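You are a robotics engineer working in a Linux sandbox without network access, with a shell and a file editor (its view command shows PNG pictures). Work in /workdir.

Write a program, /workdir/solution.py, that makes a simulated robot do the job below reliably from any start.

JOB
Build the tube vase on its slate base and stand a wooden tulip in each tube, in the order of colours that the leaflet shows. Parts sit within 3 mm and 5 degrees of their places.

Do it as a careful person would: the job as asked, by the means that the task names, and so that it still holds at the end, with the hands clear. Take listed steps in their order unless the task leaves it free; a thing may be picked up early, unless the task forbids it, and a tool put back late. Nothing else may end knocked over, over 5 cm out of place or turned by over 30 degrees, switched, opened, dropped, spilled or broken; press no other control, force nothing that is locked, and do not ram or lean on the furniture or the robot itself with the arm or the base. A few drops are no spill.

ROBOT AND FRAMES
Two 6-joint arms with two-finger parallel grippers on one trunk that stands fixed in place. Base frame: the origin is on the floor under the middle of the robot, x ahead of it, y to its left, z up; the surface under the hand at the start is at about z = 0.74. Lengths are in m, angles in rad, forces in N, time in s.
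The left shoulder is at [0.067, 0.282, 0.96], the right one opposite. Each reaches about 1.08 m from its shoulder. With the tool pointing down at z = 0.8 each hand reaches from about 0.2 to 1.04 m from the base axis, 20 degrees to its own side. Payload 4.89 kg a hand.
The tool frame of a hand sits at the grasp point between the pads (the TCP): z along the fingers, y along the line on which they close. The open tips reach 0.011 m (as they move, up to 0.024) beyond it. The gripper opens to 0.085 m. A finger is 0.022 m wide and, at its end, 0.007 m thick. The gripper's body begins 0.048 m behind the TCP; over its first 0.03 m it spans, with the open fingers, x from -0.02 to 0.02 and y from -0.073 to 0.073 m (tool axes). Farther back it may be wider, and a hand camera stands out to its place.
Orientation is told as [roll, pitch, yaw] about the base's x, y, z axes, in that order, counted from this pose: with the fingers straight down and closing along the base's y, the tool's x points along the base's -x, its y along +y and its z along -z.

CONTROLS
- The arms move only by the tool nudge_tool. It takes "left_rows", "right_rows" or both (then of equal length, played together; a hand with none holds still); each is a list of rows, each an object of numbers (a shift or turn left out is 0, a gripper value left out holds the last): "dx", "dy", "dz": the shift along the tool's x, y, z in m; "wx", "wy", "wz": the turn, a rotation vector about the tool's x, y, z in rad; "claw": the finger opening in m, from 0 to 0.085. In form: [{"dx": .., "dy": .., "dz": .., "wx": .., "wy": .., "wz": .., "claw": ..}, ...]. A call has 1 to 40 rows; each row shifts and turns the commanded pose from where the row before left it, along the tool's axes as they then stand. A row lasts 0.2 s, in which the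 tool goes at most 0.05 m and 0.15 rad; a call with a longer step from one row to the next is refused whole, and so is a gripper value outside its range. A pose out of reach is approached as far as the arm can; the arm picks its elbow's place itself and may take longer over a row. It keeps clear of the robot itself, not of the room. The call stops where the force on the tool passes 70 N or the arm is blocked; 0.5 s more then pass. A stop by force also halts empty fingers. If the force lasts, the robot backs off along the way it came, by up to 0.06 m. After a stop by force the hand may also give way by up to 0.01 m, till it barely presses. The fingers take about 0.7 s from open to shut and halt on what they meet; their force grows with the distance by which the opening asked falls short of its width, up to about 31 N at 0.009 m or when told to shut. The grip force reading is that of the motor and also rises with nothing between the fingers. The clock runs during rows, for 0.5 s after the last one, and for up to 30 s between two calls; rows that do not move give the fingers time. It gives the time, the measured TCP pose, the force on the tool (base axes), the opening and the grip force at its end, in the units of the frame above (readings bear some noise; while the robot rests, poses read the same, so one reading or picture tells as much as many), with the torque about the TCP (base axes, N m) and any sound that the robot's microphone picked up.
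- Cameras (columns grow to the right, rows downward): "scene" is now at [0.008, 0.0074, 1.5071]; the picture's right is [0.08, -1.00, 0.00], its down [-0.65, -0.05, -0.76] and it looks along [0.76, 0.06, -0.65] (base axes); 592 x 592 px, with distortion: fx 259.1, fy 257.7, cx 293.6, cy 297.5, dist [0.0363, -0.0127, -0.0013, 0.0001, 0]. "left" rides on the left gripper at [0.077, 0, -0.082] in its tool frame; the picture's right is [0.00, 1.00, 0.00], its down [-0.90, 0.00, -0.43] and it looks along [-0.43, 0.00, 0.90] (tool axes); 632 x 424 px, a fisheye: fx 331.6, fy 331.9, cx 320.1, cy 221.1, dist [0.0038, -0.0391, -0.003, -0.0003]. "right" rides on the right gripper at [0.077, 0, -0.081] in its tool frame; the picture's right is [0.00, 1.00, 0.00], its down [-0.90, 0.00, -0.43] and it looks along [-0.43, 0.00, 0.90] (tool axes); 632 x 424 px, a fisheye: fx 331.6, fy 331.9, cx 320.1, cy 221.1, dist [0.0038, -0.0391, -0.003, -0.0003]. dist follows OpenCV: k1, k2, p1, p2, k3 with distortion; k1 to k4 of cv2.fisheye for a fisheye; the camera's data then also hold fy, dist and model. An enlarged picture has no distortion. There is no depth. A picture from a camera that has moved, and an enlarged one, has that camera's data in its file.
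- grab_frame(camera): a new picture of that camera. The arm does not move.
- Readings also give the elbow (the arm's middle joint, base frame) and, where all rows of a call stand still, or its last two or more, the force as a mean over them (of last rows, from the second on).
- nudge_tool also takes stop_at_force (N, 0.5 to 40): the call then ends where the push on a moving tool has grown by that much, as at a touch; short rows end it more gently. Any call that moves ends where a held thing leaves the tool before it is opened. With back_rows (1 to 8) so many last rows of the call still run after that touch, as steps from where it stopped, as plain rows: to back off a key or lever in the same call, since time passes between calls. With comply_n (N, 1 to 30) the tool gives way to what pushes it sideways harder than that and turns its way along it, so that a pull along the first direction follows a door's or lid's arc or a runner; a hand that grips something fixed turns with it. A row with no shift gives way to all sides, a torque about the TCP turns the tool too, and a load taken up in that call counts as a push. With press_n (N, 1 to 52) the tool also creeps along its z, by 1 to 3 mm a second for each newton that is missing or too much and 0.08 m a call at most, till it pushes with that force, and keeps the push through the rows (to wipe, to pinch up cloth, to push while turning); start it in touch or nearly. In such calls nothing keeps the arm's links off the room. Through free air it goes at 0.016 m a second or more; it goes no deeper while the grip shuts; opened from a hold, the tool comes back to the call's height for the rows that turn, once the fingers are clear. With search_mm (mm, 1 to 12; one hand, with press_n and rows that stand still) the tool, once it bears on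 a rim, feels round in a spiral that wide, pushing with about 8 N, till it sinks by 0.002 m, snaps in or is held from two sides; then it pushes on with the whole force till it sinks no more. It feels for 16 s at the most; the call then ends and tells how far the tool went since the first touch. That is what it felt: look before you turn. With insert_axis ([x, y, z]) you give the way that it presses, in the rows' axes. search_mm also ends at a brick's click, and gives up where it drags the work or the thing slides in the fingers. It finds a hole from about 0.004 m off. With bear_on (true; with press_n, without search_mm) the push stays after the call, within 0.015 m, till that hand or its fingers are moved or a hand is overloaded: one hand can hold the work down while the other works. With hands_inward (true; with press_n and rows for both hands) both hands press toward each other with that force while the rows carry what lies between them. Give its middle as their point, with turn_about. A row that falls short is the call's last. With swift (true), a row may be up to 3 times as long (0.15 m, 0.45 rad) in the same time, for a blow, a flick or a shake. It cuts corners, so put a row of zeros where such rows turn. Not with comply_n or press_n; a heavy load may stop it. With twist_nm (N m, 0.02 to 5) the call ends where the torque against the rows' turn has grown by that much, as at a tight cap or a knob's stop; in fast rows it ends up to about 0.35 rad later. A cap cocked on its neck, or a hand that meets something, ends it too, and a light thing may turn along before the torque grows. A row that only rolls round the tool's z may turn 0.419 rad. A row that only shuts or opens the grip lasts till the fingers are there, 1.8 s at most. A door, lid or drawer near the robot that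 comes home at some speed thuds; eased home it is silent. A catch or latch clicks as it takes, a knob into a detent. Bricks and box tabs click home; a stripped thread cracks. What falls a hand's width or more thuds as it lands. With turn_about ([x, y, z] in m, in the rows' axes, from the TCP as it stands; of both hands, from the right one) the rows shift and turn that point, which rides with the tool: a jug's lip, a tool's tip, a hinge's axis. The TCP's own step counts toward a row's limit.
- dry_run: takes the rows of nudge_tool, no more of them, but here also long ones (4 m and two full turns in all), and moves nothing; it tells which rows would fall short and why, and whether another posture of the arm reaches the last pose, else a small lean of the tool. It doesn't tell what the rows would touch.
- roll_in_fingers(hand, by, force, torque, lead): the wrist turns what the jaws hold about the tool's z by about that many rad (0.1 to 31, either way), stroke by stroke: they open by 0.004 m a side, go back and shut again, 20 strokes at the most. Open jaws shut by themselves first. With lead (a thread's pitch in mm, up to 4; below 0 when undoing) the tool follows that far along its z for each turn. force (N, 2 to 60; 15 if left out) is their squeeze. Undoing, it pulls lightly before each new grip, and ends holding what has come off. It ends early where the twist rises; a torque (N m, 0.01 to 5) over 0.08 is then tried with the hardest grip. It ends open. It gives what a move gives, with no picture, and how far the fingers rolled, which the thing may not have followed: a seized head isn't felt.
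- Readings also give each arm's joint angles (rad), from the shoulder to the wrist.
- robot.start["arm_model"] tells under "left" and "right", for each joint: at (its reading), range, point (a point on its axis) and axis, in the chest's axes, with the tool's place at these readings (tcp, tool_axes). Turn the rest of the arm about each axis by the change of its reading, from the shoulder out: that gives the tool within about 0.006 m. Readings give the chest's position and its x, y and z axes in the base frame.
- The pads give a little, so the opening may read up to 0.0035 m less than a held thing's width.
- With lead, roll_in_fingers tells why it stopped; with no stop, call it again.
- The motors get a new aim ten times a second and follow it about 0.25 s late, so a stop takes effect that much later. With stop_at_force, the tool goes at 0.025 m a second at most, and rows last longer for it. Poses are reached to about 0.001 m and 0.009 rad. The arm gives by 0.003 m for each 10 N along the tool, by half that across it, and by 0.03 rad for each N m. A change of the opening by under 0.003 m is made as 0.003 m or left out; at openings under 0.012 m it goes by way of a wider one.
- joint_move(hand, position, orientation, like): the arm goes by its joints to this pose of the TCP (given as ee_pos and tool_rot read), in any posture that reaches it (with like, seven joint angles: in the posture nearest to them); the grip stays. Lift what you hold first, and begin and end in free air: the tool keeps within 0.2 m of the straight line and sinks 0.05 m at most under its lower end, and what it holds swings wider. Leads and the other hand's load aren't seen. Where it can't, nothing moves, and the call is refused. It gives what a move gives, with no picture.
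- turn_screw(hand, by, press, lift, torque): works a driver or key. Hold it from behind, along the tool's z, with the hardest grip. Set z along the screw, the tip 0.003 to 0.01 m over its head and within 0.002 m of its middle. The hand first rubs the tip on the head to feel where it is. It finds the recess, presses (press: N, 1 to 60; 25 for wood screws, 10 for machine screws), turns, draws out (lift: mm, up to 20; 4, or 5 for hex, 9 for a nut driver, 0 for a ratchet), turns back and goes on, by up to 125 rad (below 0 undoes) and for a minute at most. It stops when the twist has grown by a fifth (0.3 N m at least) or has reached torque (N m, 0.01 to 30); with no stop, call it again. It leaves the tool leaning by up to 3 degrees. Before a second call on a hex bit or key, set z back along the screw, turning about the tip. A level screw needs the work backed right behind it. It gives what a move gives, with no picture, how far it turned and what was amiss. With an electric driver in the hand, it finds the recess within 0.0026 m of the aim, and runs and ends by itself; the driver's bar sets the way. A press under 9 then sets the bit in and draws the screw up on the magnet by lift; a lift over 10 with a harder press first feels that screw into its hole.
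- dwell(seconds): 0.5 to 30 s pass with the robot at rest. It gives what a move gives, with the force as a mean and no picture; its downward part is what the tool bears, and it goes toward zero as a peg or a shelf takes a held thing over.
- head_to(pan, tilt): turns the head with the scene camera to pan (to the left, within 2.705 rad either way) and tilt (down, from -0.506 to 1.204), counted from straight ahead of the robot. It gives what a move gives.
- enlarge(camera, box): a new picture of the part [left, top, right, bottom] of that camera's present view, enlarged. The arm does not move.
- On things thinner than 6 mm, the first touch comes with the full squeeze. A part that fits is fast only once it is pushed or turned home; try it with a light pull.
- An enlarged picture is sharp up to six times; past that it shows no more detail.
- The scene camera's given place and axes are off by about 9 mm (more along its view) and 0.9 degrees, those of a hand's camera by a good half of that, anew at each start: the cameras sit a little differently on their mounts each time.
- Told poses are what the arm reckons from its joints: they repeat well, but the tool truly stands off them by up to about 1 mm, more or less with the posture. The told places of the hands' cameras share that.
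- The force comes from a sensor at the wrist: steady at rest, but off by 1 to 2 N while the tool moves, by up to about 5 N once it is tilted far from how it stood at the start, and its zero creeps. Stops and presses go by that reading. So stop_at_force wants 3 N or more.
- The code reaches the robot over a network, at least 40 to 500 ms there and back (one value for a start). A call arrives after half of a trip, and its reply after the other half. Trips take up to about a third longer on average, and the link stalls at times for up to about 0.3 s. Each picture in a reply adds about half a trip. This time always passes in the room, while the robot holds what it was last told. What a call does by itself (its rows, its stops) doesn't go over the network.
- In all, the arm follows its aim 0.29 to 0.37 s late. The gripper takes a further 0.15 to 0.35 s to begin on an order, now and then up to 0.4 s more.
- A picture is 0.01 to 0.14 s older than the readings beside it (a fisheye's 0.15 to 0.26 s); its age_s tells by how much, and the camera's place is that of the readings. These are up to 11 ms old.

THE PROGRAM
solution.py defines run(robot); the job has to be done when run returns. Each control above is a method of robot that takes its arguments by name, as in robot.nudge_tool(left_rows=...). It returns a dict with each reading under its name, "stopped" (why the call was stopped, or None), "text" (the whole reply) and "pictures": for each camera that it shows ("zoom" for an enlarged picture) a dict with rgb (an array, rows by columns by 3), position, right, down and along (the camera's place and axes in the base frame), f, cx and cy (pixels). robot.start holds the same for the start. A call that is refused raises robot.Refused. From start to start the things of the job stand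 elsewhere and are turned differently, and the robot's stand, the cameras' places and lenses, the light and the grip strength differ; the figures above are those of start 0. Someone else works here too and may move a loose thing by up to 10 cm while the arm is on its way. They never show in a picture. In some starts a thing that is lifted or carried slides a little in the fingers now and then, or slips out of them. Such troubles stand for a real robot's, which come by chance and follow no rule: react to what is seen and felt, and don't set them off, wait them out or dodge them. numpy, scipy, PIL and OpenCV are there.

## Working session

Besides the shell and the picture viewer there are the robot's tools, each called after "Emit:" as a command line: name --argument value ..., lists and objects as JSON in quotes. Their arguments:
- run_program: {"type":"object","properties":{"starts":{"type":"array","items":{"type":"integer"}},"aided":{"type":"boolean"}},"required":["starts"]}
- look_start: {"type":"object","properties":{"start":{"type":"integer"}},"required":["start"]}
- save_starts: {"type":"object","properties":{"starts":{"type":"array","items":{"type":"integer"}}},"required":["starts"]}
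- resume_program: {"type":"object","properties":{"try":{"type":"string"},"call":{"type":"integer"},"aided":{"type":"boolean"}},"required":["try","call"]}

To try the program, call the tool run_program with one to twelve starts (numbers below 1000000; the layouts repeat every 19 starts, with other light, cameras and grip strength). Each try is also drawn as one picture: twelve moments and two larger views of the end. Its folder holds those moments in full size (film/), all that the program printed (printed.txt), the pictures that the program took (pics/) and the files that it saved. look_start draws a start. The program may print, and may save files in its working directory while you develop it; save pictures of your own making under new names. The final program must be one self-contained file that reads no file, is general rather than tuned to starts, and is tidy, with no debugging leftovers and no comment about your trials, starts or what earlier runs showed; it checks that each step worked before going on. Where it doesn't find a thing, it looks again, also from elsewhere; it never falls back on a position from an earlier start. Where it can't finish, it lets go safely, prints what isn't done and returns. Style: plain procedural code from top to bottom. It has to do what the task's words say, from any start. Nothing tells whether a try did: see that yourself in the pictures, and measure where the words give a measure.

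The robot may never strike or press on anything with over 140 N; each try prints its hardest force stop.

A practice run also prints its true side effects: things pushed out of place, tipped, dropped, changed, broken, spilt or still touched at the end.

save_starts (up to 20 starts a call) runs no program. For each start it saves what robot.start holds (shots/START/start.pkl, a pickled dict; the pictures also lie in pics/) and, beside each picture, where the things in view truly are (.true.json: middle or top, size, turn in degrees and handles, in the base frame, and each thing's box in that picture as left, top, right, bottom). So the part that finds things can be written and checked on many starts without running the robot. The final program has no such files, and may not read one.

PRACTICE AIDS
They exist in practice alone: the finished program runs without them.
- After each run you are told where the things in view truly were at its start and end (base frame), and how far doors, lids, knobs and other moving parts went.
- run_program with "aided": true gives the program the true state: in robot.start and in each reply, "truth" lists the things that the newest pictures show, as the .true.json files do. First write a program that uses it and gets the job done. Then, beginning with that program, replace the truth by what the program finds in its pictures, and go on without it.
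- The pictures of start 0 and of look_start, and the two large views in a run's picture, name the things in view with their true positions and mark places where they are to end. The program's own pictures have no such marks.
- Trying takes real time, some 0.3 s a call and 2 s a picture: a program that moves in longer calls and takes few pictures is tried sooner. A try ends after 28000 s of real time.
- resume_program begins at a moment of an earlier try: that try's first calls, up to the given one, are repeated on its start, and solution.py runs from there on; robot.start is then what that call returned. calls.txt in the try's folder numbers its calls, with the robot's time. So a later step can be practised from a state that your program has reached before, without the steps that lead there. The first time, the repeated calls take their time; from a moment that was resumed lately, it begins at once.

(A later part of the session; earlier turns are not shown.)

View /workdir/v/m0.png

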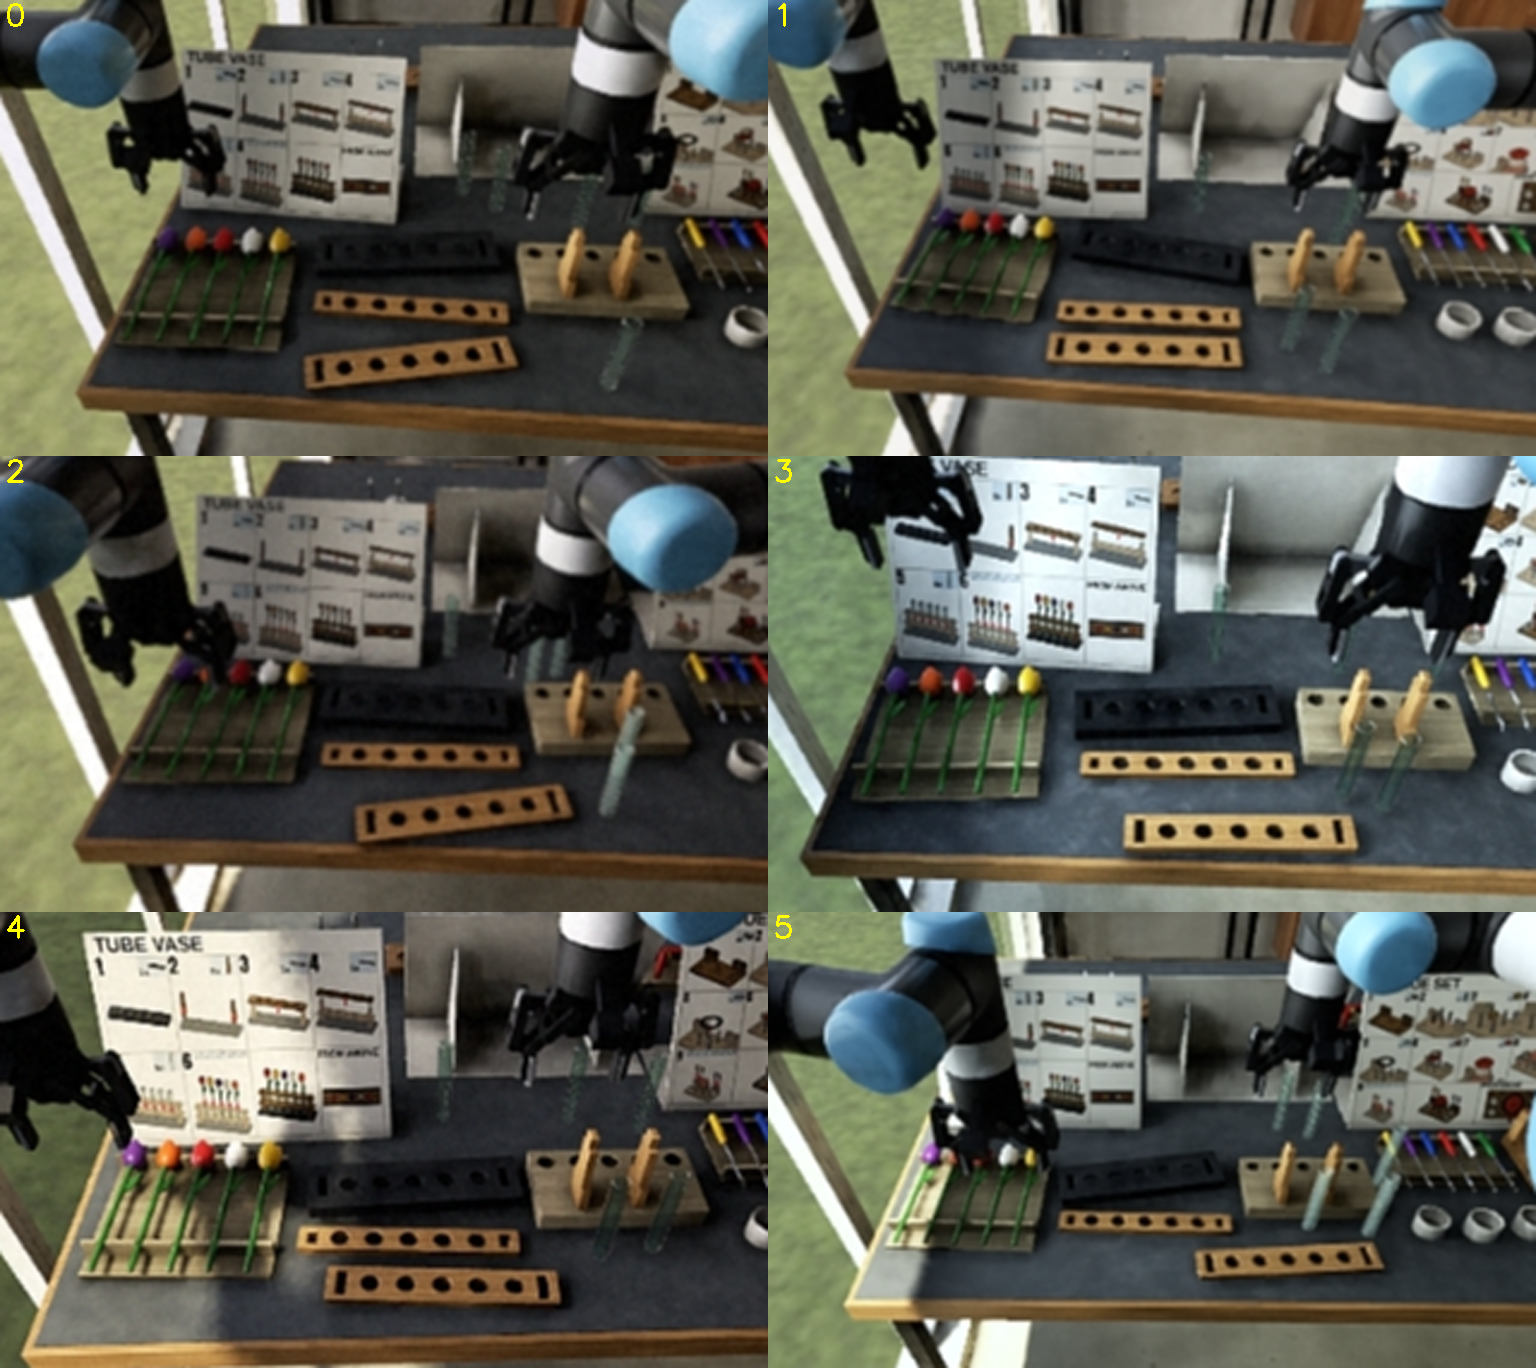

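View /workdir/v/m1.png

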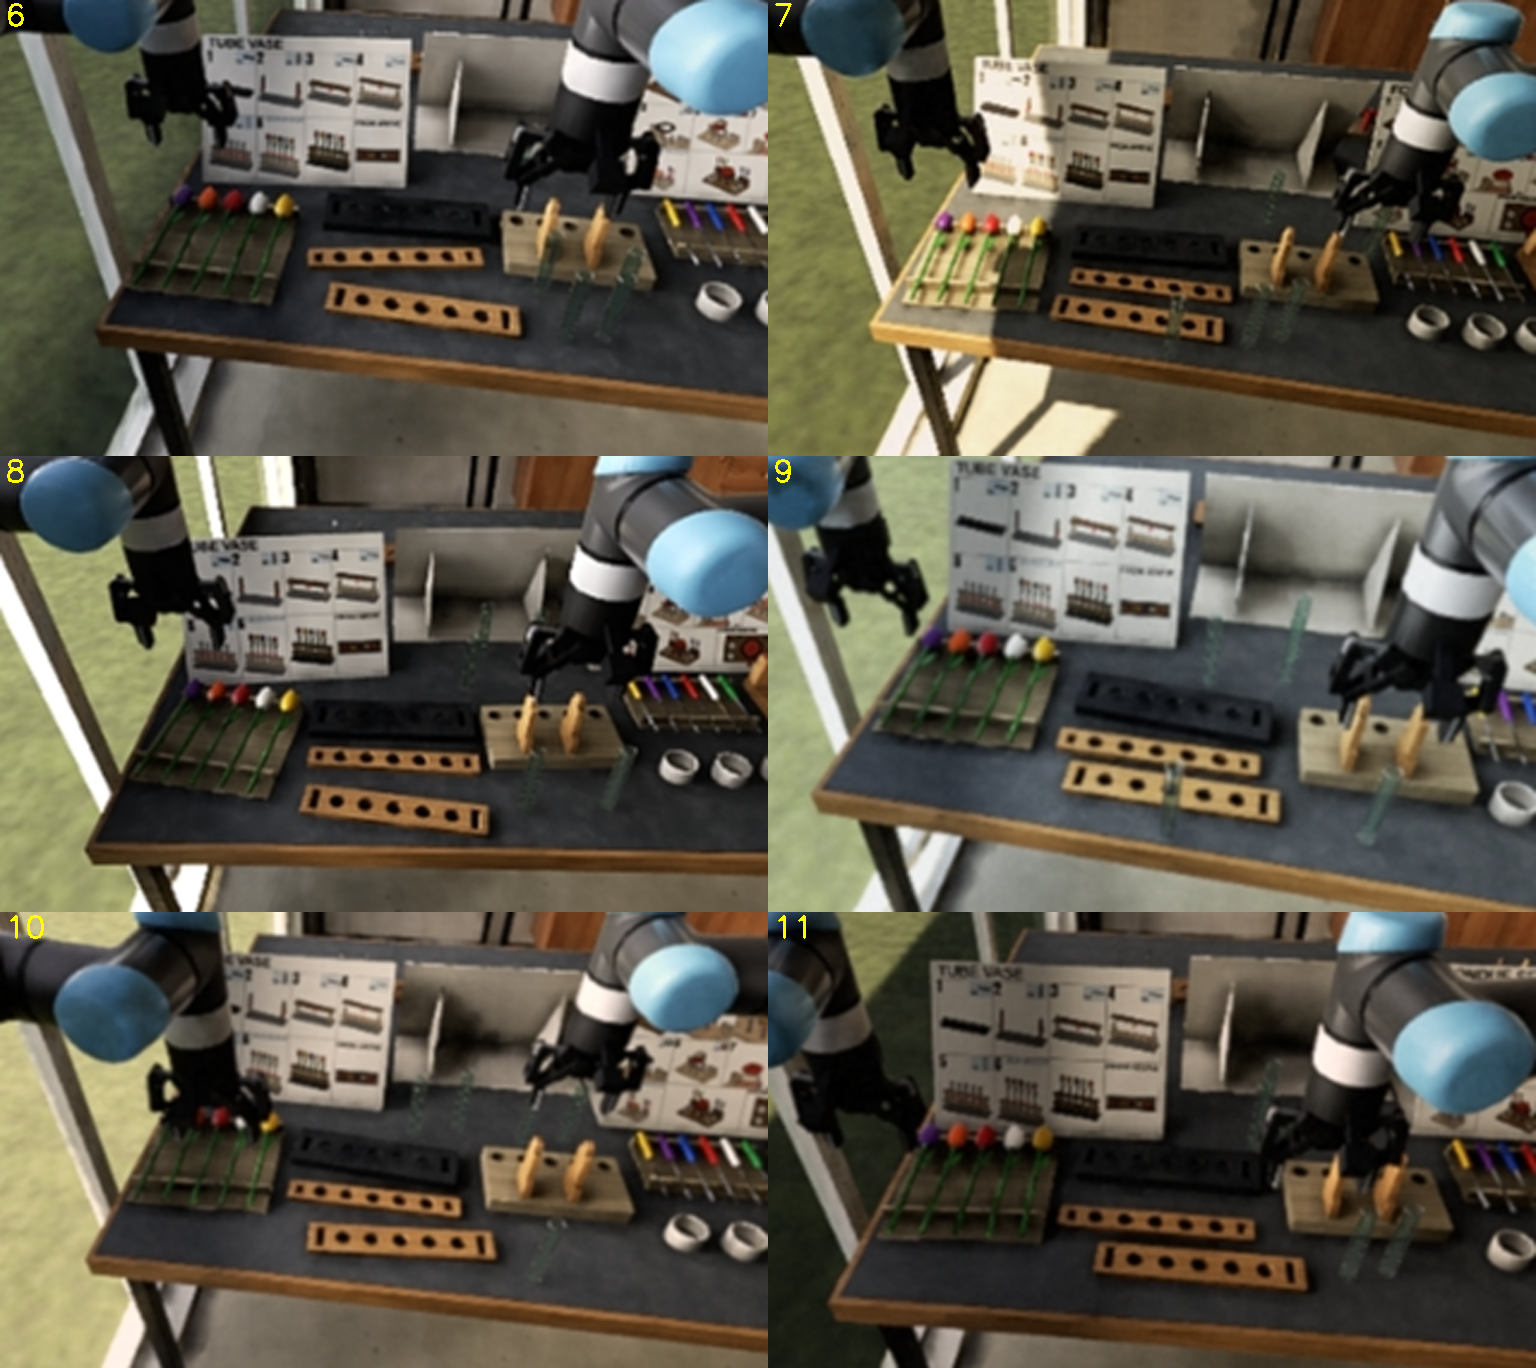

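```bash
cd /workdir; cat > solution.py <<'E'
import numpy as np, cv2, pickle
from scipy.spatial.transform import Rotation as Rot
R0=np.diag([-1.,1,-1])
def rpy(r,p,y): return Rot.from_euler('xyz',[r,p,y]).as_matrix()@R0
def run(robot):
    st=robot.start
    cmd={h:(np.array(st[h+'_ee_pos']),rpy(*st[h+'_tool_rot'])) for h in('left','right')}
    def go(h,p,R,claw=None):
        p0,Ra=cmd[h]; p=np.array(p,float)
        rv=Rot.from_matrix(Ra.T@R).as_rotvec()
        n=int(max(np.linalg.norm(p-p0)/0.045,np.linalg.norm(rv)/0.14))+1
        rows=[]
        for i in range(n):
            Ri=Ra@Rot.from_rotvec(rv*i/n).as_matrix()
            d=Ri.T@(p-p0)/n
            rows.append(dict(dx=d[0],dy=d[1],dz=d[2],wx=rv[0]/n,wy=rv[1]/n,wz=rv[2]/n))
        rows.append({'dx':0})
        r=robot.nudge_tool(**{h+'_rows':rows})
        cmd[h]=(p,R)
        print(r['text'],list(r['pictures']),list(r.keys()))
        return r
    go('left',[0.6,0.5,1.1],R0)
    go('right',[0.55,-0.5,1.1],R0)
    r=robot.grab_frame(camera='scene');print(r['text'])
    r=robot.enlarge(camera='scene',box=[215,215,320,305]);print(r['text'],{k:(v.shape if k=='rgb' else v) for k,v in r['pictures']['zoom'].items()})
    r=robot.enlarge(camera='scene',box=[320,240,440,370])
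    go('left',[0.82,0.2,0.98],rpy(0,-0.6,0))
    r=robot.grab_frame(camera='left')
    r=robot.enlarge(camera='left',box=[160,100,480,400]);print(r['text'],{k:(v.shape if k=='rgb' else v) for k,v in r['pictures']['zoom'].items()})
    go('left',[0.6,0.5,1.1],R0)
    go('right',[0.78,0,0.93],R0)
    r=robot.grab_frame(camera='right')
    r=robot.enlarge(camera='right',box=[100,60,540,340])
    go('right',[0.78,-0.1,1.0],R0)
    go('right',[0.72,-0.14,0.97],rpy(0,-0.3,-1.57))
    r=robot.grab_frame(camera='right')
    r=robot.enlarge(camera='right',box=[160,60,480,340])
E
```

```text
(no output)
```

Emit:
run_program --starts '[0]' --aided true

```text
start 0: the program ran to its end; ended at 21 s after 16 calls; force stops 0; side effects: none; picture: runs/002_start0/film.png
truly, at the start (base frame, m): slate base middle [0.812, -0.001, 0.752], turned -85.0 degrees; oak upright middle [0.733, -0.255, 0.822], turned -90.0 degrees; oak upright middle [0.733, -0.335, 0.822], turned -90.0 degrees; wide rail middle [0.582, -0.011, 0.746], turned -79.0 degrees; narrow rail middle [0.69, -0.01, 0.746], turned -91.0 degrees; glass tube middle [0.928, -0.416, 0.809], turned 147.0 degrees; wooden tulip middle [0.706, 0.317, 0.77], turned -89.0 degrees; glass tube middle [0.567, -0.292, 0.809], turned -15.0 degrees; wooden tulip middle [0.708, 0.217, 0.77], turned -89.0 degrees; glass tube middle [0.964, -0.171, 0.809], turned 4.0 degrees; wooden tulip middle [0.704, 0.417, 0.77], turned -89.0 degrees; glass tube middle [1.011, -0.11, 0.809], turned 21.0 degrees; wooden tulip middle [0.707, 0.267, 0.77], turned -89.0 degrees; glass tube middle [0.909, -0.313, 0.809], turned 136.0 degrees; wooden tulip middle [0.705, 0.367, 0.77], turned -89.0 degrees; tulip rest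 middle [0.704, 0.318, 0.756], turned -89.0 degrees
truly, at the end (base frame, m): slate base middle [0.812, -0.001, 0.752], turned -85.0 degrees; oak upright middle [0.733, -0.255, 0.822], turned -90.0 degrees; oak upright middle [0.733, -0.335, 0.822], turned -90.0 degrees; wide rail middle [0.582, -0.011, 0.746], turned -79.0 degrees; narrow rail middle [0.69, -0.01, 0.746], turned -91.0 degrees; glass tube middle [0.928, -0.416, 0.809], turned 147.0 degrees; wooden tulip middle [0.706, 0.317, 0.77], turned -89.0 degrees; glass tube middle [0.567, -0.292, 0.809], turned -15.0 degrees; wooden tulip middle [0.708, 0.217, 0.77], turned -89.0 degrees; glass tube middle [0.964, -0.171, 0.809], turned 4.0 degrees; wooden tulip middle [0.704, 0.417, 0.77], turned -89.0 degrees; glass tube middle [1.011, -0.11, 0.809], turned 21.0 degrees; wooden tulip middle [0.707, 0.267, 0.77], turned -89.0 degrees; glass tube middle [0.909, -0.313, 0.809], turned 136.0 degrees; wooden tulip middle [0.705, 0.367, 0.77], turned -89.0 degrees; tube block middle [0.765, -0.315, 0.756], turned -90.0 degrees
bow: [0.1131, 0.43, 1.3822]
right_ee_pos: [0.7798, -0.0989, 0.9997]
right_tool_rot: [0.0, 0.002, 0.0]
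right_wrist_force: [0.4, 0.3, 0.3]
right_moment: [-0.04, 0.06, 0.0]
right_finger_gap: 0.0851
right_grip_force: 0.1
right_joint angles: [0.25, 0.74, 0.0, 0.915, 1.651, 1.571, 0.25]
right_elbow: [0.3359, -0.3431, 1.2739]
right joints allow a turn about the tool's z of: [2.793, -3.316]
the left forearm leant on something, up to 13 N
chest position: [-0.0001, -0.0003, 0.9602]
chest axes: [[1.0, 0.0, 0.0], [0.0, 1.0, 0.0005], [0.0, -0.0005, 1.0]]
head pan, tilt: [0.079, 0.709]
stops so far: 1 [] ['stopped', 'text', 'time_s', 'left_ee_pos', 'left_tool_rot', 'left_wrist_force', 'left_moment', 'left_finger_gap', 'left_grip_force', 'left_joint angles', 'left_elbow', 'right_ee_pos', 'right_tool_rot', 'right_wrist_force', 'right_moment', 'right_finger_gap', 'right_grip_force', 'right_joint angles', 'right_elbow', "right joints allow a turn about the tool's z of", 'the left forearm leant on something, up to 13 N', 'chest position', 'chest axes', 'head pan, tilt', 'stops so far', 'truth', 'pictures']
time_s: 20.3
left_ee_pos: [0.6169, 0.4545, 1.0741]
left_tool_rot: [-0.002, -0.007, -0.009]
left_wrist_force: [-0.2, 0.0, 0.0]
left_moment: [0.01, -0.04, -0.01]
left_finger_gap: 0.0851
left_grip_force: 0.0
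left_joint angles: [-0.307, 0.126, 0.0, 1.614, 1.745, 1.566, -0.316]
left_elbow: [0.1131, 0.43, 1.3822]
right_ee_pos: [0.7201, -0.1384, 0.97]
right_tool_rot: [-0.003, -0.299, -1.566]
right_wrist_force: [0.5, -0.5, 0.3]
right_moment: [0.08, 0.06, -0.03]
right_finger_gap: 0.0851
right_grip_force: 0.1
right_joint angles: [0.311, 0.646, 0.0, 1.154, 1.703, 1.854, 1.892]
right_elbow: [0.3011, -0.3351, 1.299]
right joints allow a turn about the tool's z of: [1.047, -4.887]
the left forearm leant on something, up to 12 N
chest position: [-0.0001, -0.0003, 0.9602]
chest axes: [[1.0, 0.0, 0.0], [0.0, 1.0, 0.0005], [0.0, -0.0005, 1.0]]
head pan, tilt: [0.079, 0.709]
stops so far: 1 [] ['stopped', 'text', 'time_s', 'left_ee_pos', 'left_tool_rot', 'left_wrist_force', 'left_moment', 'left_finger_gap', 'left_grip_force', 'left_joint angles', 'left_elbow', 'right_ee_pos', 'right_tool_rot', 'right_wrist_force', 'right_moment', 'right_finger_gap', 'right_grip_force', 'right_joint angles', 'right_elbow', "right joints allow a turn about the tool's z of", 'the left forearm leant on something, up to 12 N', 'chest position', 'chest axes', 'head pan, tilt', 'stops so far', 'truth', 'pictures']
```

```bash
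cd /workdir/runs/002_start0; ls . pics; cat calls.txt | cut -c1-200; grep -n -i -E "leant|stop|zoom|'position'|_ee_pos" printed.txt | cut -c1-400
```

```text
.:
calls.txt
film
film.png
pics
printed.txt
solution.py

pics:
000_left.json
000_left.png
000_right.json
000_right.png
000_scene.json
000_scene.png
003_scene.json
003_scene.png
004_zoom.json
004_zoom.png
005_zoom.json
005_zoom.png
007_left.json
007_left.png
008_zoom.json
008_zoom.png
012_right.json
012_right.png
013_zoom.json
013_zoom.png
017_right.json
017_right.png
018_zoom.json
018_zoom.png
1 1.7 s nudge_tool
2 4.2 s nudge_tool
3 4.4 s grab_frame
4 4.5 s enlarge
5 4.7 s enlarge
6 7.5 s nudge_tool
7 7.6 s grab_frame
8 7.8 s enlarge
9 10.6 s nudge_tool
10 14.2 s nudge_tool
11 14.3 s grab_frame
12 14.4 s enlarge
13 16.9 s nudge_tool
14 20.3 s nudge_tool
15 20.4 s grab_frame
16 20.5 s enlarge
2:left_ee_pos: [0.617, 0.4546, 1.0742]
10:right_ee_pos: [0.5327, -0.1738, 1.089]
19:the left forearm leant on something, up to 44 N
23:stops so far: 1
24:stopped in row 6 (left hand): the arm was blocked (forearm on something outside); the commanded pose is now the measured one [] ['stopped', 'text', 'time_s', 'left_ee_pos', 'left_tool_rot', 'left_wrist_force', 'left_moment', 'left_finger_gap', 'left_grip_force', 'left_joint angles', 'left_elbow', 'right_ee_pos', 'right_tool_rot', 'right_wrist_force', 'right_moment', 'right_finger_gap', 'right_g
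26:left_ee_pos: [0.6169, 0.4547, 1.0743]
34:right_ee_pos: [0.5499, -0.5003, 1.0998]
43:the left forearm leant on something, up to 11 N
47:stops so far: 1 [] ['stopped', 'text', 'time_s', 'left_ee_pos', 'left_tool_rot', 'left_wrist_force', 'left_moment', 'left_finger_gap', 'left_grip_force', 'left_joint angles', 'left_elbow', 'right_ee_pos', 'right_tool_rot', 'right_wrist_force', 'right_moment', 'right_finger_gap', 'right_grip_force', 'right_joint angles', 'right_elbow', "right joints allow a turn about the tool's z of", 'the left
49:5.65 times; it has an f, cx and cy of its own {'position': array([0.008 , 0.007 , 1.5071]), 'right': array([ 7.830e-02, -9.969e-01, -3.000e-04]), 'down': array([-0.6485, -0.0507, -0.7596]), 'along': array([ 0.7572,  0.0597, -0.6504]), 'f': 1464.6, 'cx': 442.9, 'cy': 507.7, 'age_s': 0.099, 'rgb': (592, 592, 3)}
51:left_ee_pos: [0.8353, 0.1545, 0.9555]
59:right_ee_pos: [0.5498, -0.4998, 1.1]
68:the left forearm leant on something, up to 8 N
72:stops so far: 1 [] ['stopped', 'text', 'time_s', 'left_ee_pos', 'left_tool_rot', 'left_wrist_force', 'left_moment', 'left_finger_gap', 'left_grip_force', 'left_joint angles', 'left_elbow', 'right_ee_pos', 'right_tool_rot', 'right_wrist_force', 'right_moment', 'right_finger_gap', 'right_grip_force', 'right_joint angles', 'right_elbow', "left joints allow a turn about the tool's z of", 'the left 
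73:1.60 times; it has an f, cx and cy of its own {'position': array([0.7259, 0.1561, 0.9792]), 'right': array([ 5.8e-03,  1.0e+00, -7.0e-04]), 'down': array([ 0.5023, -0.0023,  0.8647]), 'along': array([ 0.8646, -0.0053, -0.5023]), 'f': 529.0, 'cx': 316.1, 'cy': 250.1, 'age_s': 0.233, 'rgb': (632, 632, 3)}
75:left_ee_pos: [0.616, 0.4541, 1.0743]
83:right_ee_pos: [0.5498, -0.5, 1.1]
92:the left forearm leant on something, up to 18 N
96:stops so far: 1 [] ['stopped', 'text', 'time_s', 'left_ee_pos', 'left_tool_rot', 'left_wrist_force', 'left_moment', 'left_finger_gap', 'left_grip_force', 'left_joint angles', 'left_elbow', 'right_ee_pos', 'right_tool_rot', 'right_wrist_force', 'right_moment', 'right_finger_gap', 'right_grip_force', 'right_joint angles', 'right_elbow', "left joints allow a turn about the tool's z of", 'the left 
98:left_ee_pos: [0.617, 0.4544, 1.0744]
106:right_ee_pos: [0.78, 0.0004, 0.9305]
115:the left forearm leant on something, up to 15 N
119:stops so far: 1 [] ['stopped', 'text', 'time_s', 'left_ee_pos', 'left_tool_rot', 'left_wrist_force', 'left_moment', 'left_finger_gap', 'left_grip_force', 'left_joint angles', 'left_elbow', 'right_ee_pos', 'right_tool_rot', 'right_wrist_force', 'right_moment', 'right_finger_gap', 'right_grip_force', 'right_joint angles', 'right_elbow', "right joints allow a turn about the tool's z of", 'the lef
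121:left_ee_pos: [0.617, 0.4545, 1.0742]
129:right_ee_pos: [0.7798, -0.0989, 0.9997]
138:the left forearm leant on something, up to 13 N
142:stops so far: 1 [] ['stopped', 'text', 'time_s', 'left_ee_pos', 'left_tool_rot', 'left_wrist_force', 'left_moment', 'left_finger_gap', 'left_grip_force', 'left_joint angles', 'left_elbow', 'right_ee_pos', 'right_tool_rot', 'right_wrist_force', 'right_moment', 'right_finger_gap', 'right_grip_force', 'right_joint angles', 'right_elbow', "right joints allow a turn about the tool's z of", 'the lef
144:left_ee_pos: [0.6169, 0.4545, 1.0741]
152:right_ee_pos: [0.7201, -0.1384, 0.97]
161:the left forearm leant on something, up to 12 N
165:stops so far: 1 [] ['stopped', 'text', 'time_s', 'left_ee_pos', 'left_tool_rot', 'left_wrist_force', 'left_moment', 'left_finger_gap', 'left_grip_force', 'left_joint angles', 'left_elbow', 'right_ee_pos', 'right_tool_rot', 'right_wrist_force', 'right_moment', 'right_finger_gap', 'right_grip_force', 'right_joint angles', 'right_elbow', "right joints allow a turn about the tool's z of", 'the lef
```

View /workdir/runs/002_start0/film.png

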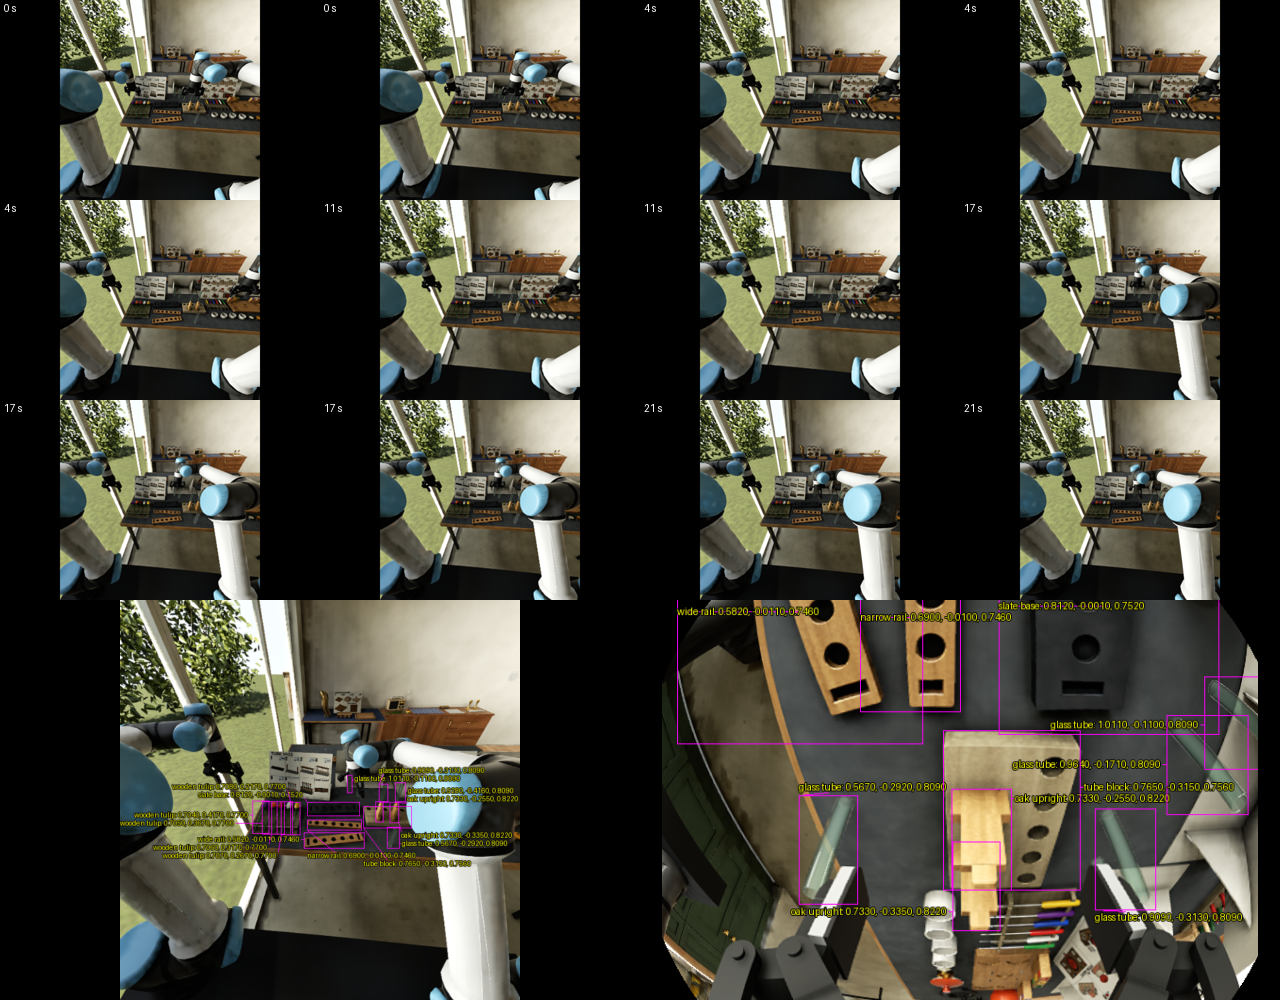

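```bash
cd /workdir/runs/002_start0/pics; python3 -c "
import cv2,numpy as np
a=[cv2.imread(f) for f in ['004_zoom.png','005_zoom.png','008_zoom.png','018_zoom.png']]
a=[cv2.resize(x,(700,700),interpolation=cv2.INTER_CUBIC) for x in a]
cv2.imwrite('/workdir/v/a.png',np.vstack([np.hstack(a[:2]),np.hstack(a[2:])]))
a=[cv2.imread(f) for f in ['012_right.png','013_zoom.png']]
print([x.shape for x in a])
cv2.imwrite('/workdir/v/b.png',np.vstack(a))
"; sed -n 1,24p ../printed.txt | cut -c1-200
```

```text
[(424, 632, 3), (632, 632, 3)]
time_s: 1.7
left_ee_pos: [0.617, 0.4546, 1.0742]
left_tool_rot: [-0.002, -0.005, -0.007]
left_wrist_force: [-0.1, -0.2, 0.3]
left_moment: [0.03, -0.03, -0.01]
left_finger_gap: 0.0851
left_grip_force: 0.0
left_joint angles: [-0.307, 0.127, 0.0, 1.613, 1.745, 1.567, -0.314]
left_elbow: [0.113, 0.4298, 1.382]
right_ee_pos: [0.5327, -0.1738, 1.089]
right_tool_rot: [0.0, 0.002, 0.0]
right_wrist_force: [0.3, 0.2, 0.2]
right_moment: [-0.03, 0.04, 0.0]
right_finger_gap: 0.0851
right_grip_force: 0.0
right_joint angles: [0.227, 0.065, 0.0, 1.641, 1.703, 1.571, 0.227]
right_elbow: [0.0851, -0.407, 1.384]
left joints allow a turn about the tool's z of: [2.618, -3.316]
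the left forearm leant on something, up to 44 N
chest position: [0.0001, -0.0002, 0.9602]
chest axes: [[1.0, 0.0001, -0.0002], [-0.0001, 1.0, 0.0004], [0.0002, -0.0004, 1.0]]
head pan, tilt: [0.079, 0.709]
stops so far: 1
stopped in row 6 (left hand): the arm was blocked (forearm on something outside); the commanded pose is now the measured one [] ['stopped', 'text', 'time_s', 'left_ee_pos', 'left_tool_rot', 'left_wris
```

View /workdir/v/a.png

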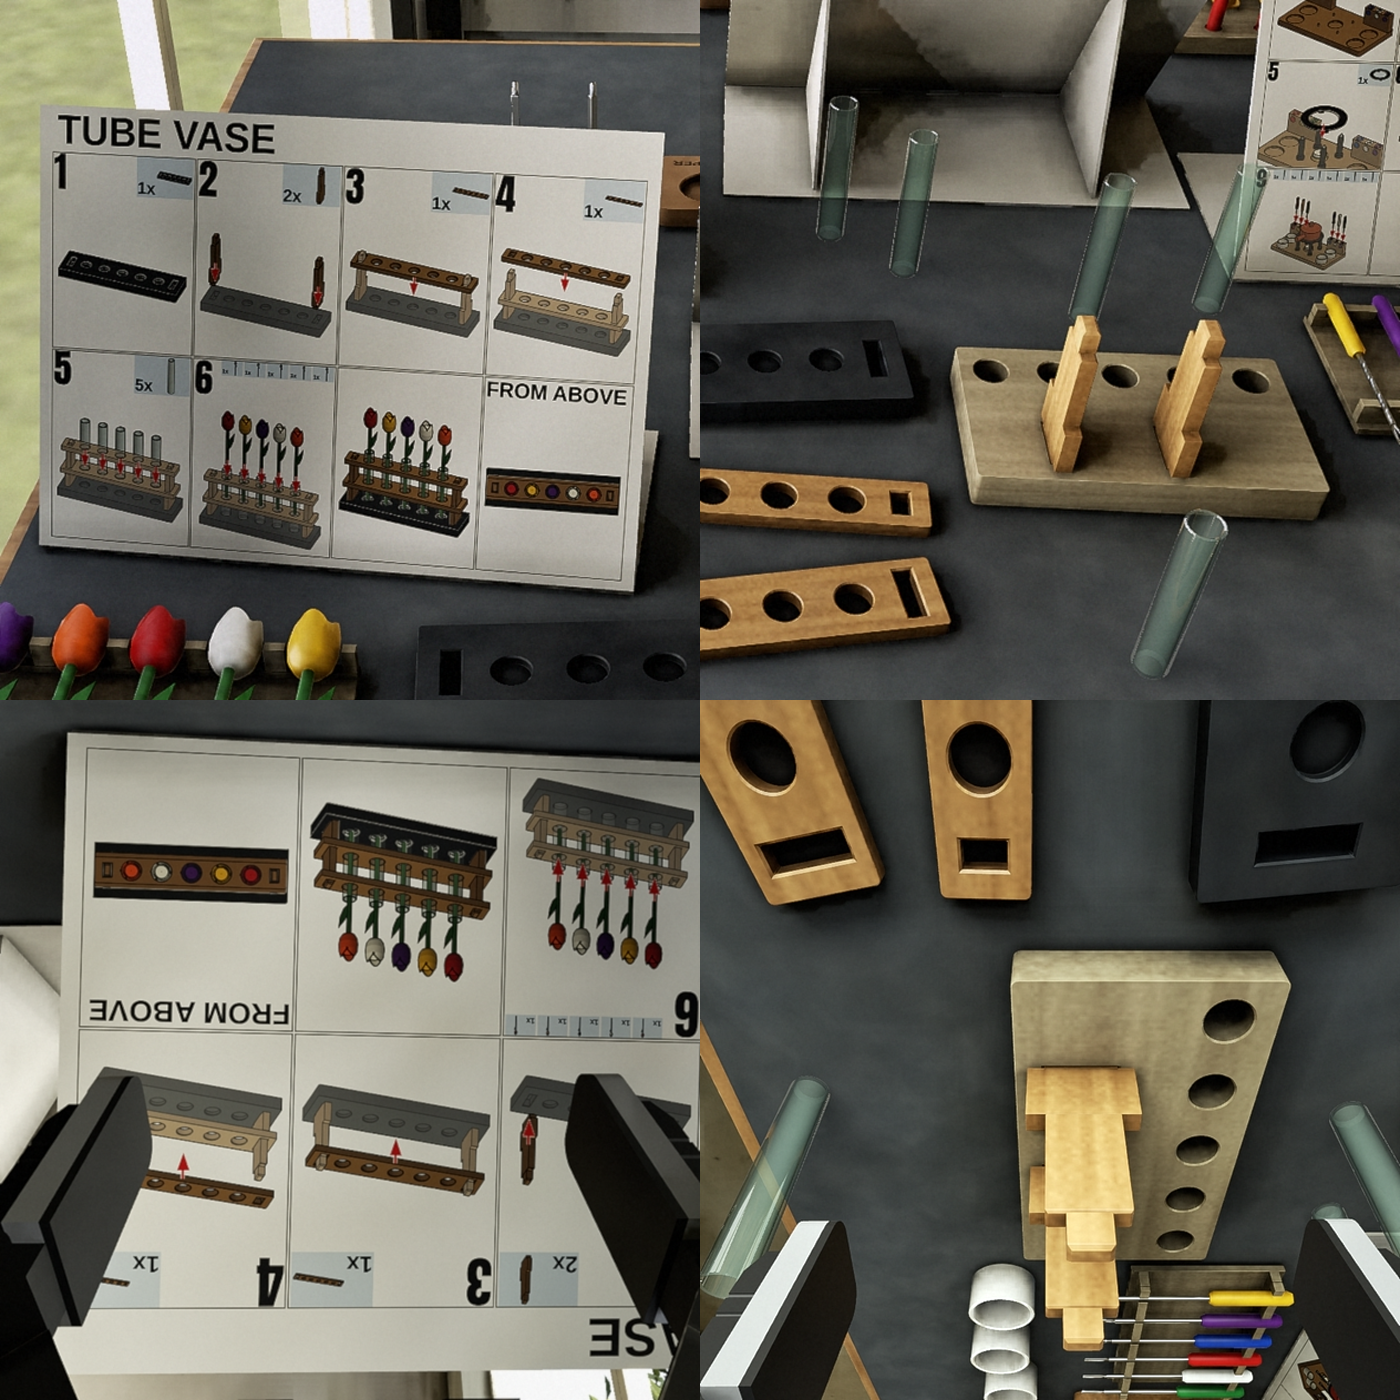

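View /workdir/v/b.png

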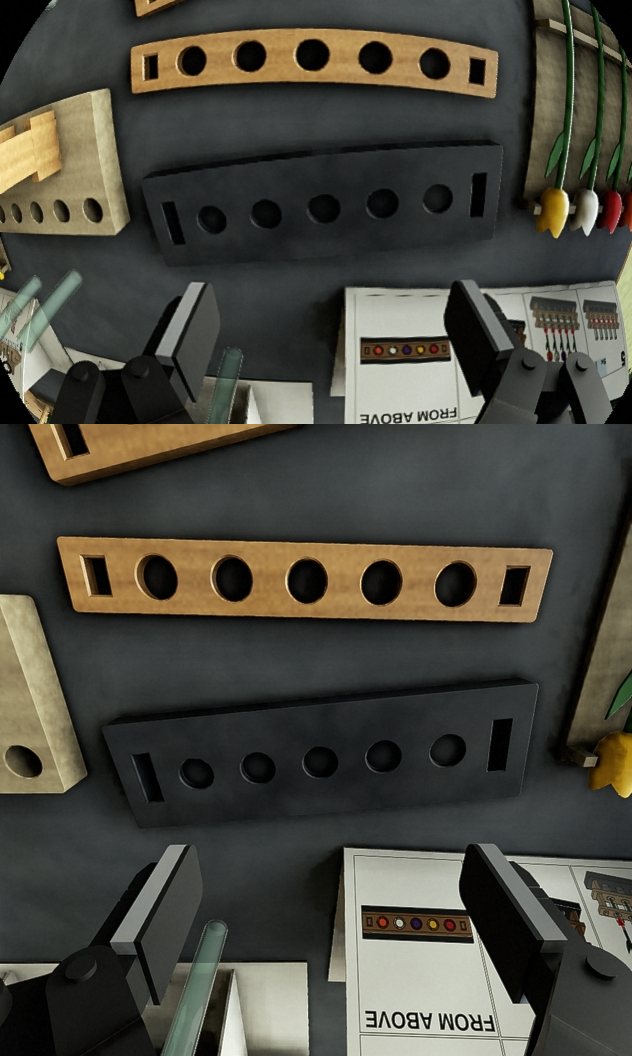

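```bash
cd /workdir; mkdir -p dev; cat > dev/base0.py <<'E'
import numpy as np, cv2, pickle
from scipy.spatial.transform import Rotation as Rot
R0=np.diag([-1.,1,-1])
S={}
def rpy(r,p,y): return Rot.from_euler('xyz',[r,p,y]).as_matrix()@R0
def ypr(y,p=0,r=0):
    return Rot.from_euler('xyz',[r,p,0]).as_matrix()@Rot.from_euler('z',y).as_matrix()@R0
def meas(h): r=S['last']; return np.array(r[h+'_ee_pos']),rpy(*r[h+'_tool_rot'])
def begin(robot):
    S['robot']=robot; S['last']=st=robot.start; S['log']=[]
    S['cmd']={h:meas(h) for h in('left','right')}
    S['mount']={}
    for h in('left','right'):
        p,R=meas(h); c=st['pictures'][h]
        S['mount'][h]=(R.T@(c['position']-p),R.T@np.array([c['right'],c['down'],c['along']]).T)
def go(h,p,R,claw=None,step=0.045,rest=2,**kw):
    p0,Ra=S['cmd'][h]; p=np.array(p,float)
    rv=Rot.from_matrix(Ra.T@R).as_rotvec()
    n=int(max(np.linalg.norm(p-p0)/step,np.linalg.norm(rv)/0.14))+1
    rows=[]
    for i in range(n):
        Ri=Ra@Rot.from_rotvec(rv*i/n).as_matrix()
        d=Ri.T@(p-p0)/n
        rows.append(dict(dx=d[0],dy=d[1],dz=d[2],wx=rv[0]/n,wy=rv[1]/n,wz=rv[2]/n))
    if claw is not None: rows[0]['claw']=claw
    rows+=[{'dx':0}]*rest
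    r=S['robot'].nudge_tool(**{h+'_rows':rows},**kw); S['last']=r
    S['cmd'][h]=(p,R)
    m=meas(h)
    print(h,'to',p.round(4),'err mm',((m[0]-p)*1e3).round(1),'mrad',(Rot.from_matrix(m[1]@R.T).as_rotvec()*1e3).round(1),'F',r[h+'_wrist_force'],'gap',r[h+'_finger_gap'],r['stopped'],[k for k in r if 'leant' in k])
    if r['stopped']: S['cmd'][h]=m
    return r
def campose(h):
    p,R=meas(h); t,M=S['mount'][h]; return p+R@t,R@M
def zoom(h,target,width,tag=''):
    c=S['robot'].start['pictures'][h]
    if h=='scene':
        c=S.get('scene',c); C=c['position']; A=np.array([c['right'],c['down'],c['along']]).T
    else: C,A=campose(h)
    q=(np.array(target)-C)@A; d=np.linalg.norm(q)
    if h=='scene': uv=q[:2]/q[2]*c['f']; w=c['f']*width/q[2]/2
    else:
        th=np.arctan2(np.hypot(*q[:2]),q[2]); k=c['dist']
        uv=q[:2]/np.hypot(*q[:2])*th*(1+k[0]*th**2+k[1]*th**4)*c['f']; w=c['f']*np.arctan(width/2/d)
    uv=uv+[c['cx'],c['cy']]; H,W=c['rgb'].shape[:2]
    box=[max(0,int(uv[0]-w)),max(0,int(uv[1]-w)),min(W,int(uv[0]+w)),min(H,int(uv[1]+w))]
    r=S['robot'].enlarge(camera=h,box=box); z=r['pictures']['zoom']
    S['log'].append(dict(tag=tag,cam=h,pic=z,tool=meas(h) if h!='scene' else None,truth=r.get('truth'),gap=S['last'].get(h+'_finger_gap')))
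    print('zoom',tag,box,z['f'],z['cx'],z['cy'])
    return z
def grab(h,tag=''):
    r=S['robot'].grab_frame(camera=h); z=r['pictures'][h]
    if h=='scene': S['scene']=z
    S['log'].append(dict(tag=tag,cam=h,pic=z,tool=meas(h) if h!='scene' else None,truth=r.get('truth'),gap=S['last'].get(h+'_finger_gap')))
    return z
def view(h,target,R,dist,claw=None):
    t,M=S['mount'][h]
    ray=R@np.array([-0.2,0,0.98]); ray/=np.linalg.norm(ray)
    return go(h,np.array(target)-ray*dist-R@t,R,claw)
def dump(): pickle.dump(dict(log=S['log'],mount=S['mount']),open('log.pkl','wb'))
E
cat > dev/m1.py <<'E'
def run(robot):
    begin(robot)
    go('left',[0.55,0.33,1.1],R0)
    T=[0.69,-0.01,0.75]
    for y,p,r in [(0,0,0),(1.57,0,0),(1.57,0,0.4),(0,-0.5,0),(-1.57,0,0.4),(-1.57,0,0),(0,0.2,-0.2)]:
        view('right',T,ypr(y,p,r),0.33); zoom('right',T,0.38,'cal')
    T=[0.824,-0.137,0.764]
    view('right',T,ypr(0,-0.2,0),0.26); zoom('right',T,0.1,'slot')
    zoom('right',[0.82,-0.08,0.764],0.1,'slot')
    T=[0.733,-0.255,0.83]
    go('right',[0.72,-0.1,1.0],ypr(-1.57,0,0))
    view('right',T,ypr(-1.57,0,-0.7),0.27); zoom('right',T,0.16,'upr')
    zoom('scene',S['cmd']['right'][0]+[0,0.05,0.05],0.35,'grip')
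    view('right',T,ypr(-1.57,0,-0.4),0.25); zoom('right',T,0.16,'upr')
    go('right',[0.72,-0.1,1.05],ypr(-1.57,0,0))
    go('right',[0.6,-0.3,1.1],ypr(0,0,0))
    view('right',T,ypr(0,-0.7,0),0.27); zoom('right',T,0.16,'upr')
    go('right',[0.6,-0.3,1.1],ypr(0,0,0))
    T=[0.706,0.3,0.77]
    view('left',T,ypr(0,0,0),0.3); zoom('left',T,0.3,'tulip')
    zoom('left',[0.78,0.29,0.77],0.13,'tulip')
    zoom('scene',S['cmd']['left'][0]+[0,0.0,0.05],0.35,'grip')
    view('left',[0.706,0.22,0.77],ypr(1.57,0,0.7),0.3); zoom('left',[0.706,0.22,0.77],0.3,'tulip')
    zoom('scene',S['cmd']['left'][0]+[0,-0.05,0.05],0.35,'grip')
    dump()
E
cat dev/base0.py dev/m1.py > solution.py
```

```text
(no output)
```

Emit:
run_program --starts '[0]' --aided true

```text
start 0: the program ran to its end; ended at 50 s after 36 calls; force stops 0; side effects: none; picture: runs/003_start0/film.png
truly, at the start (base frame, m): slate base middle [0.812, -0.001, 0.752], turned -85.0 degrees; oak upright middle [0.733, -0.255, 0.822], turned -90.0 degrees; oak upright middle [0.733, -0.335, 0.822], turned -90.0 degrees; wide rail middle [0.582, -0.011, 0.746], turned -79.0 degrees; narrow rail middle [0.69, -0.01, 0.746], turned -91.0 degrees; glass tube middle [0.928, -0.416, 0.809], turned 147.0 degrees; wooden tulip middle [0.706, 0.317, 0.77], turned -89.0 degrees; glass tube middle [0.567, -0.292, 0.809], turned -15.0 degrees; wooden tulip middle [0.708, 0.217, 0.77], turned -89.0 degrees; glass tube middle [0.964, -0.171, 0.809], turned 4.0 degrees; wooden tulip middle [0.704, 0.417, 0.77], turned -89.0 degrees; glass tube middle [1.011, -0.11, 0.809], turned 21.0 degrees; wooden tulip middle [0.707, 0.267, 0.77], turned -89.0 degrees; glass tube middle [0.909, -0.313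, 0.809], turned 136.0 degrees; wooden tulip middle [0.705, 0.367, 0.77], turned -89.0 degrees; tulip rest middle [0.704, 0.318, 0.756], turned -89.0 degrees
truly, at the end (base frame, m): slate base middle [0.812, -0.001, 0.752], turned -85.0 degrees; oak upright middle [0.733, -0.255, 0.822], turned -90.0 degrees; oak upright middle [0.733, -0.335, 0.822], turned -90.0 degrees; wide rail middle [0.582, -0.011, 0.746], turned -79.0 degrees; narrow rail middle [0.69, -0.01, 0.746], turned -91.0 degrees; glass tube middle [0.928, -0.416, 0.809], turned 147.0 degrees; wooden tulip middle [0.706, 0.317, 0.77], turned -89.0 degrees; glass tube middle [0.567, -0.292, 0.809], turned -15.0 degrees; wooden tulip middle [0.708, 0.217, 0.77], turned -89.0 degrees; glass tube middle [0.964, -0.171, 0.809], turned 4.0 degrees; wooden tulip middle [0.704, 0.417, 0.77], turned -89.0 degrees; glass tube middle [1.011, -0.11, 0.809], turned 21.0 degrees; wooden tulip middle [0.707, 0.267, 0.77], turned -89.0 degrees; glass tube middle [0.909, -0.313, 0.809], turned 136.0 degrees; wooden tulip middle [0.705, 0.367, 0.77], turned -89.0 degrees; tulip rest middle [0.704, 0.318, 0.756], turned -89.0 degrees
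.8, -0.7] gap 0.0851 None []
zoom cal [147, 0, 493, 313] 438.1 316.1 448.4
right to [ 0.5835 -0.0108  0.9669] err mm [-0.5  0.2  0.3] mrad [-2.6 -6.   3.6] F [0.9, -0.6, -0.8] gap 0.0851 None []
zoom cal [146, 0, 493, 312] 436.3 317.4 448.9
right to [ 0.6892 -0.1137  0.9683] err mm [0.4 0.6 0. ] mrad [ 0.   0.3 -0.9] F [0.3, -0.2, -0.6] gap 0.0851 None []
zoom cal [146, 0, 492, 314] 437.9 318.6 447.9
right to [ 0.6892 -0.0205  0.9914] err mm [-0.8  0.3  0.3] mrad [ 0.  0. -1.] F [0.4, -0.6, -0.1] gap 0.0851 None []
zoom cal [147, 0, 493, 313] 438.1 316.1 448.4
right to [0.7473 0.0372 0.9799] err mm [-7.1 -6.6  1.1] mrad [   6.4  -40.8 -174.8] F [-0.1, -0.2, -0.1] gap 0.0851 None []
zoom cal [142, 0, 489, 319] 436.1 327.2 444.6
right to [ 0.8137 -0.1378  0.9382] err mm [-38.7 -16.    2.4] mrad [   4.4  -37.6 -181.2] F [0.9, 0.4, -0.4] gap 0.0851 None []
zoom slot [288, 110, 407, 229] 1658.3 168.0 591.1
zoom slot [356, 97, 473, 214] 1511.3 -164.2 654.8
right to [ 0.72 -0.1   1.  ] err mm [-32.   -0.2  -0.8] mrad [   3.7  -36.5 -182.1] F [0.0, -0.3, -0.6] gap 0.0851 None []
right to [ 0.7322 -0.1546  0.9841] err mm [-42.2  -1.   -0.3] mrad [   5.3  -35.8 -179. ] F [-0.4, -1.1, 0.3] gap 0.0851 None []
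zoom upr [291, 37, 483, 229] 875.4 89.2 609.1
zoom grip [291, 212, 398, 318] 1441.2 14.4 476.5
right to [ 0.7322 -0.2159  0.9904] err mm [-53.   -0.4  -1.1] mrad [   5.4  -38.  -175.5] F [0.1, -0.5, 0.1] gap 0.0851 None []
zoom upr [289, 29, 493, 233] 801.0 88.2 600.0
right to [ 0.72 -0.1   1.05] err mm [-34.8  -0.4  -0.6] mrad [   5.3  -40.7 -183.2] F [0.0, -0.7, -0.4] gap 0.0851 None []
right to [ 0.6 -0.3  1.1] err mm [-69.9  24.4  -7.2] mrad [   3.6  -38.5 -177.8] F [0.0, 0.0, -0.5] gap 0.0851 None []
right to [ 0.6326 -0.2558  0.9841] err mm [-58.6  17.6  -5.2] mrad [   1.8  -38.4 -175.4] F [0.5, -1.2, -1.0] gap 0.0851 None []
zoom upr [247, 92, 412, 257] 1175.9 278.2 498.6
right to [ 0.6 -0.3  1.1] err mm [-70.1  24.5  -6.4] mrad [   1.6  -38.3 -177.9] F [0.2, -0.5, -0.4] gap 0.0851 None []
left to [0.7227 0.2997 0.9825] err mm [-0.2 -0.2  0.2] mrad [ 0.  0. -2.] F [-0.4, 0.3, 0.2] gap 0.0851 None []
zoom tulip [166, 0, 473, 294] 511.8 317.4 481.6
zoom tulip [243, 150, 375, 281] 1541.0 370.2 343.3
zoom grip [170, 209, 275, 314] 1460.1 693.7 498.4
left to [0.7064 0.0959 0.9433] err mm [-0.6  0.5 -0. ] mrad [ 0.   0.3 -0.5] F [-0.6, 1.3, -0.5] gap 0.0851 None []
zoom tulip [165, 0, 473, 294] 509.7 318.7 481.2
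zoom grip [246, 225, 350, 330] 1456.7 271.2 408.0
```

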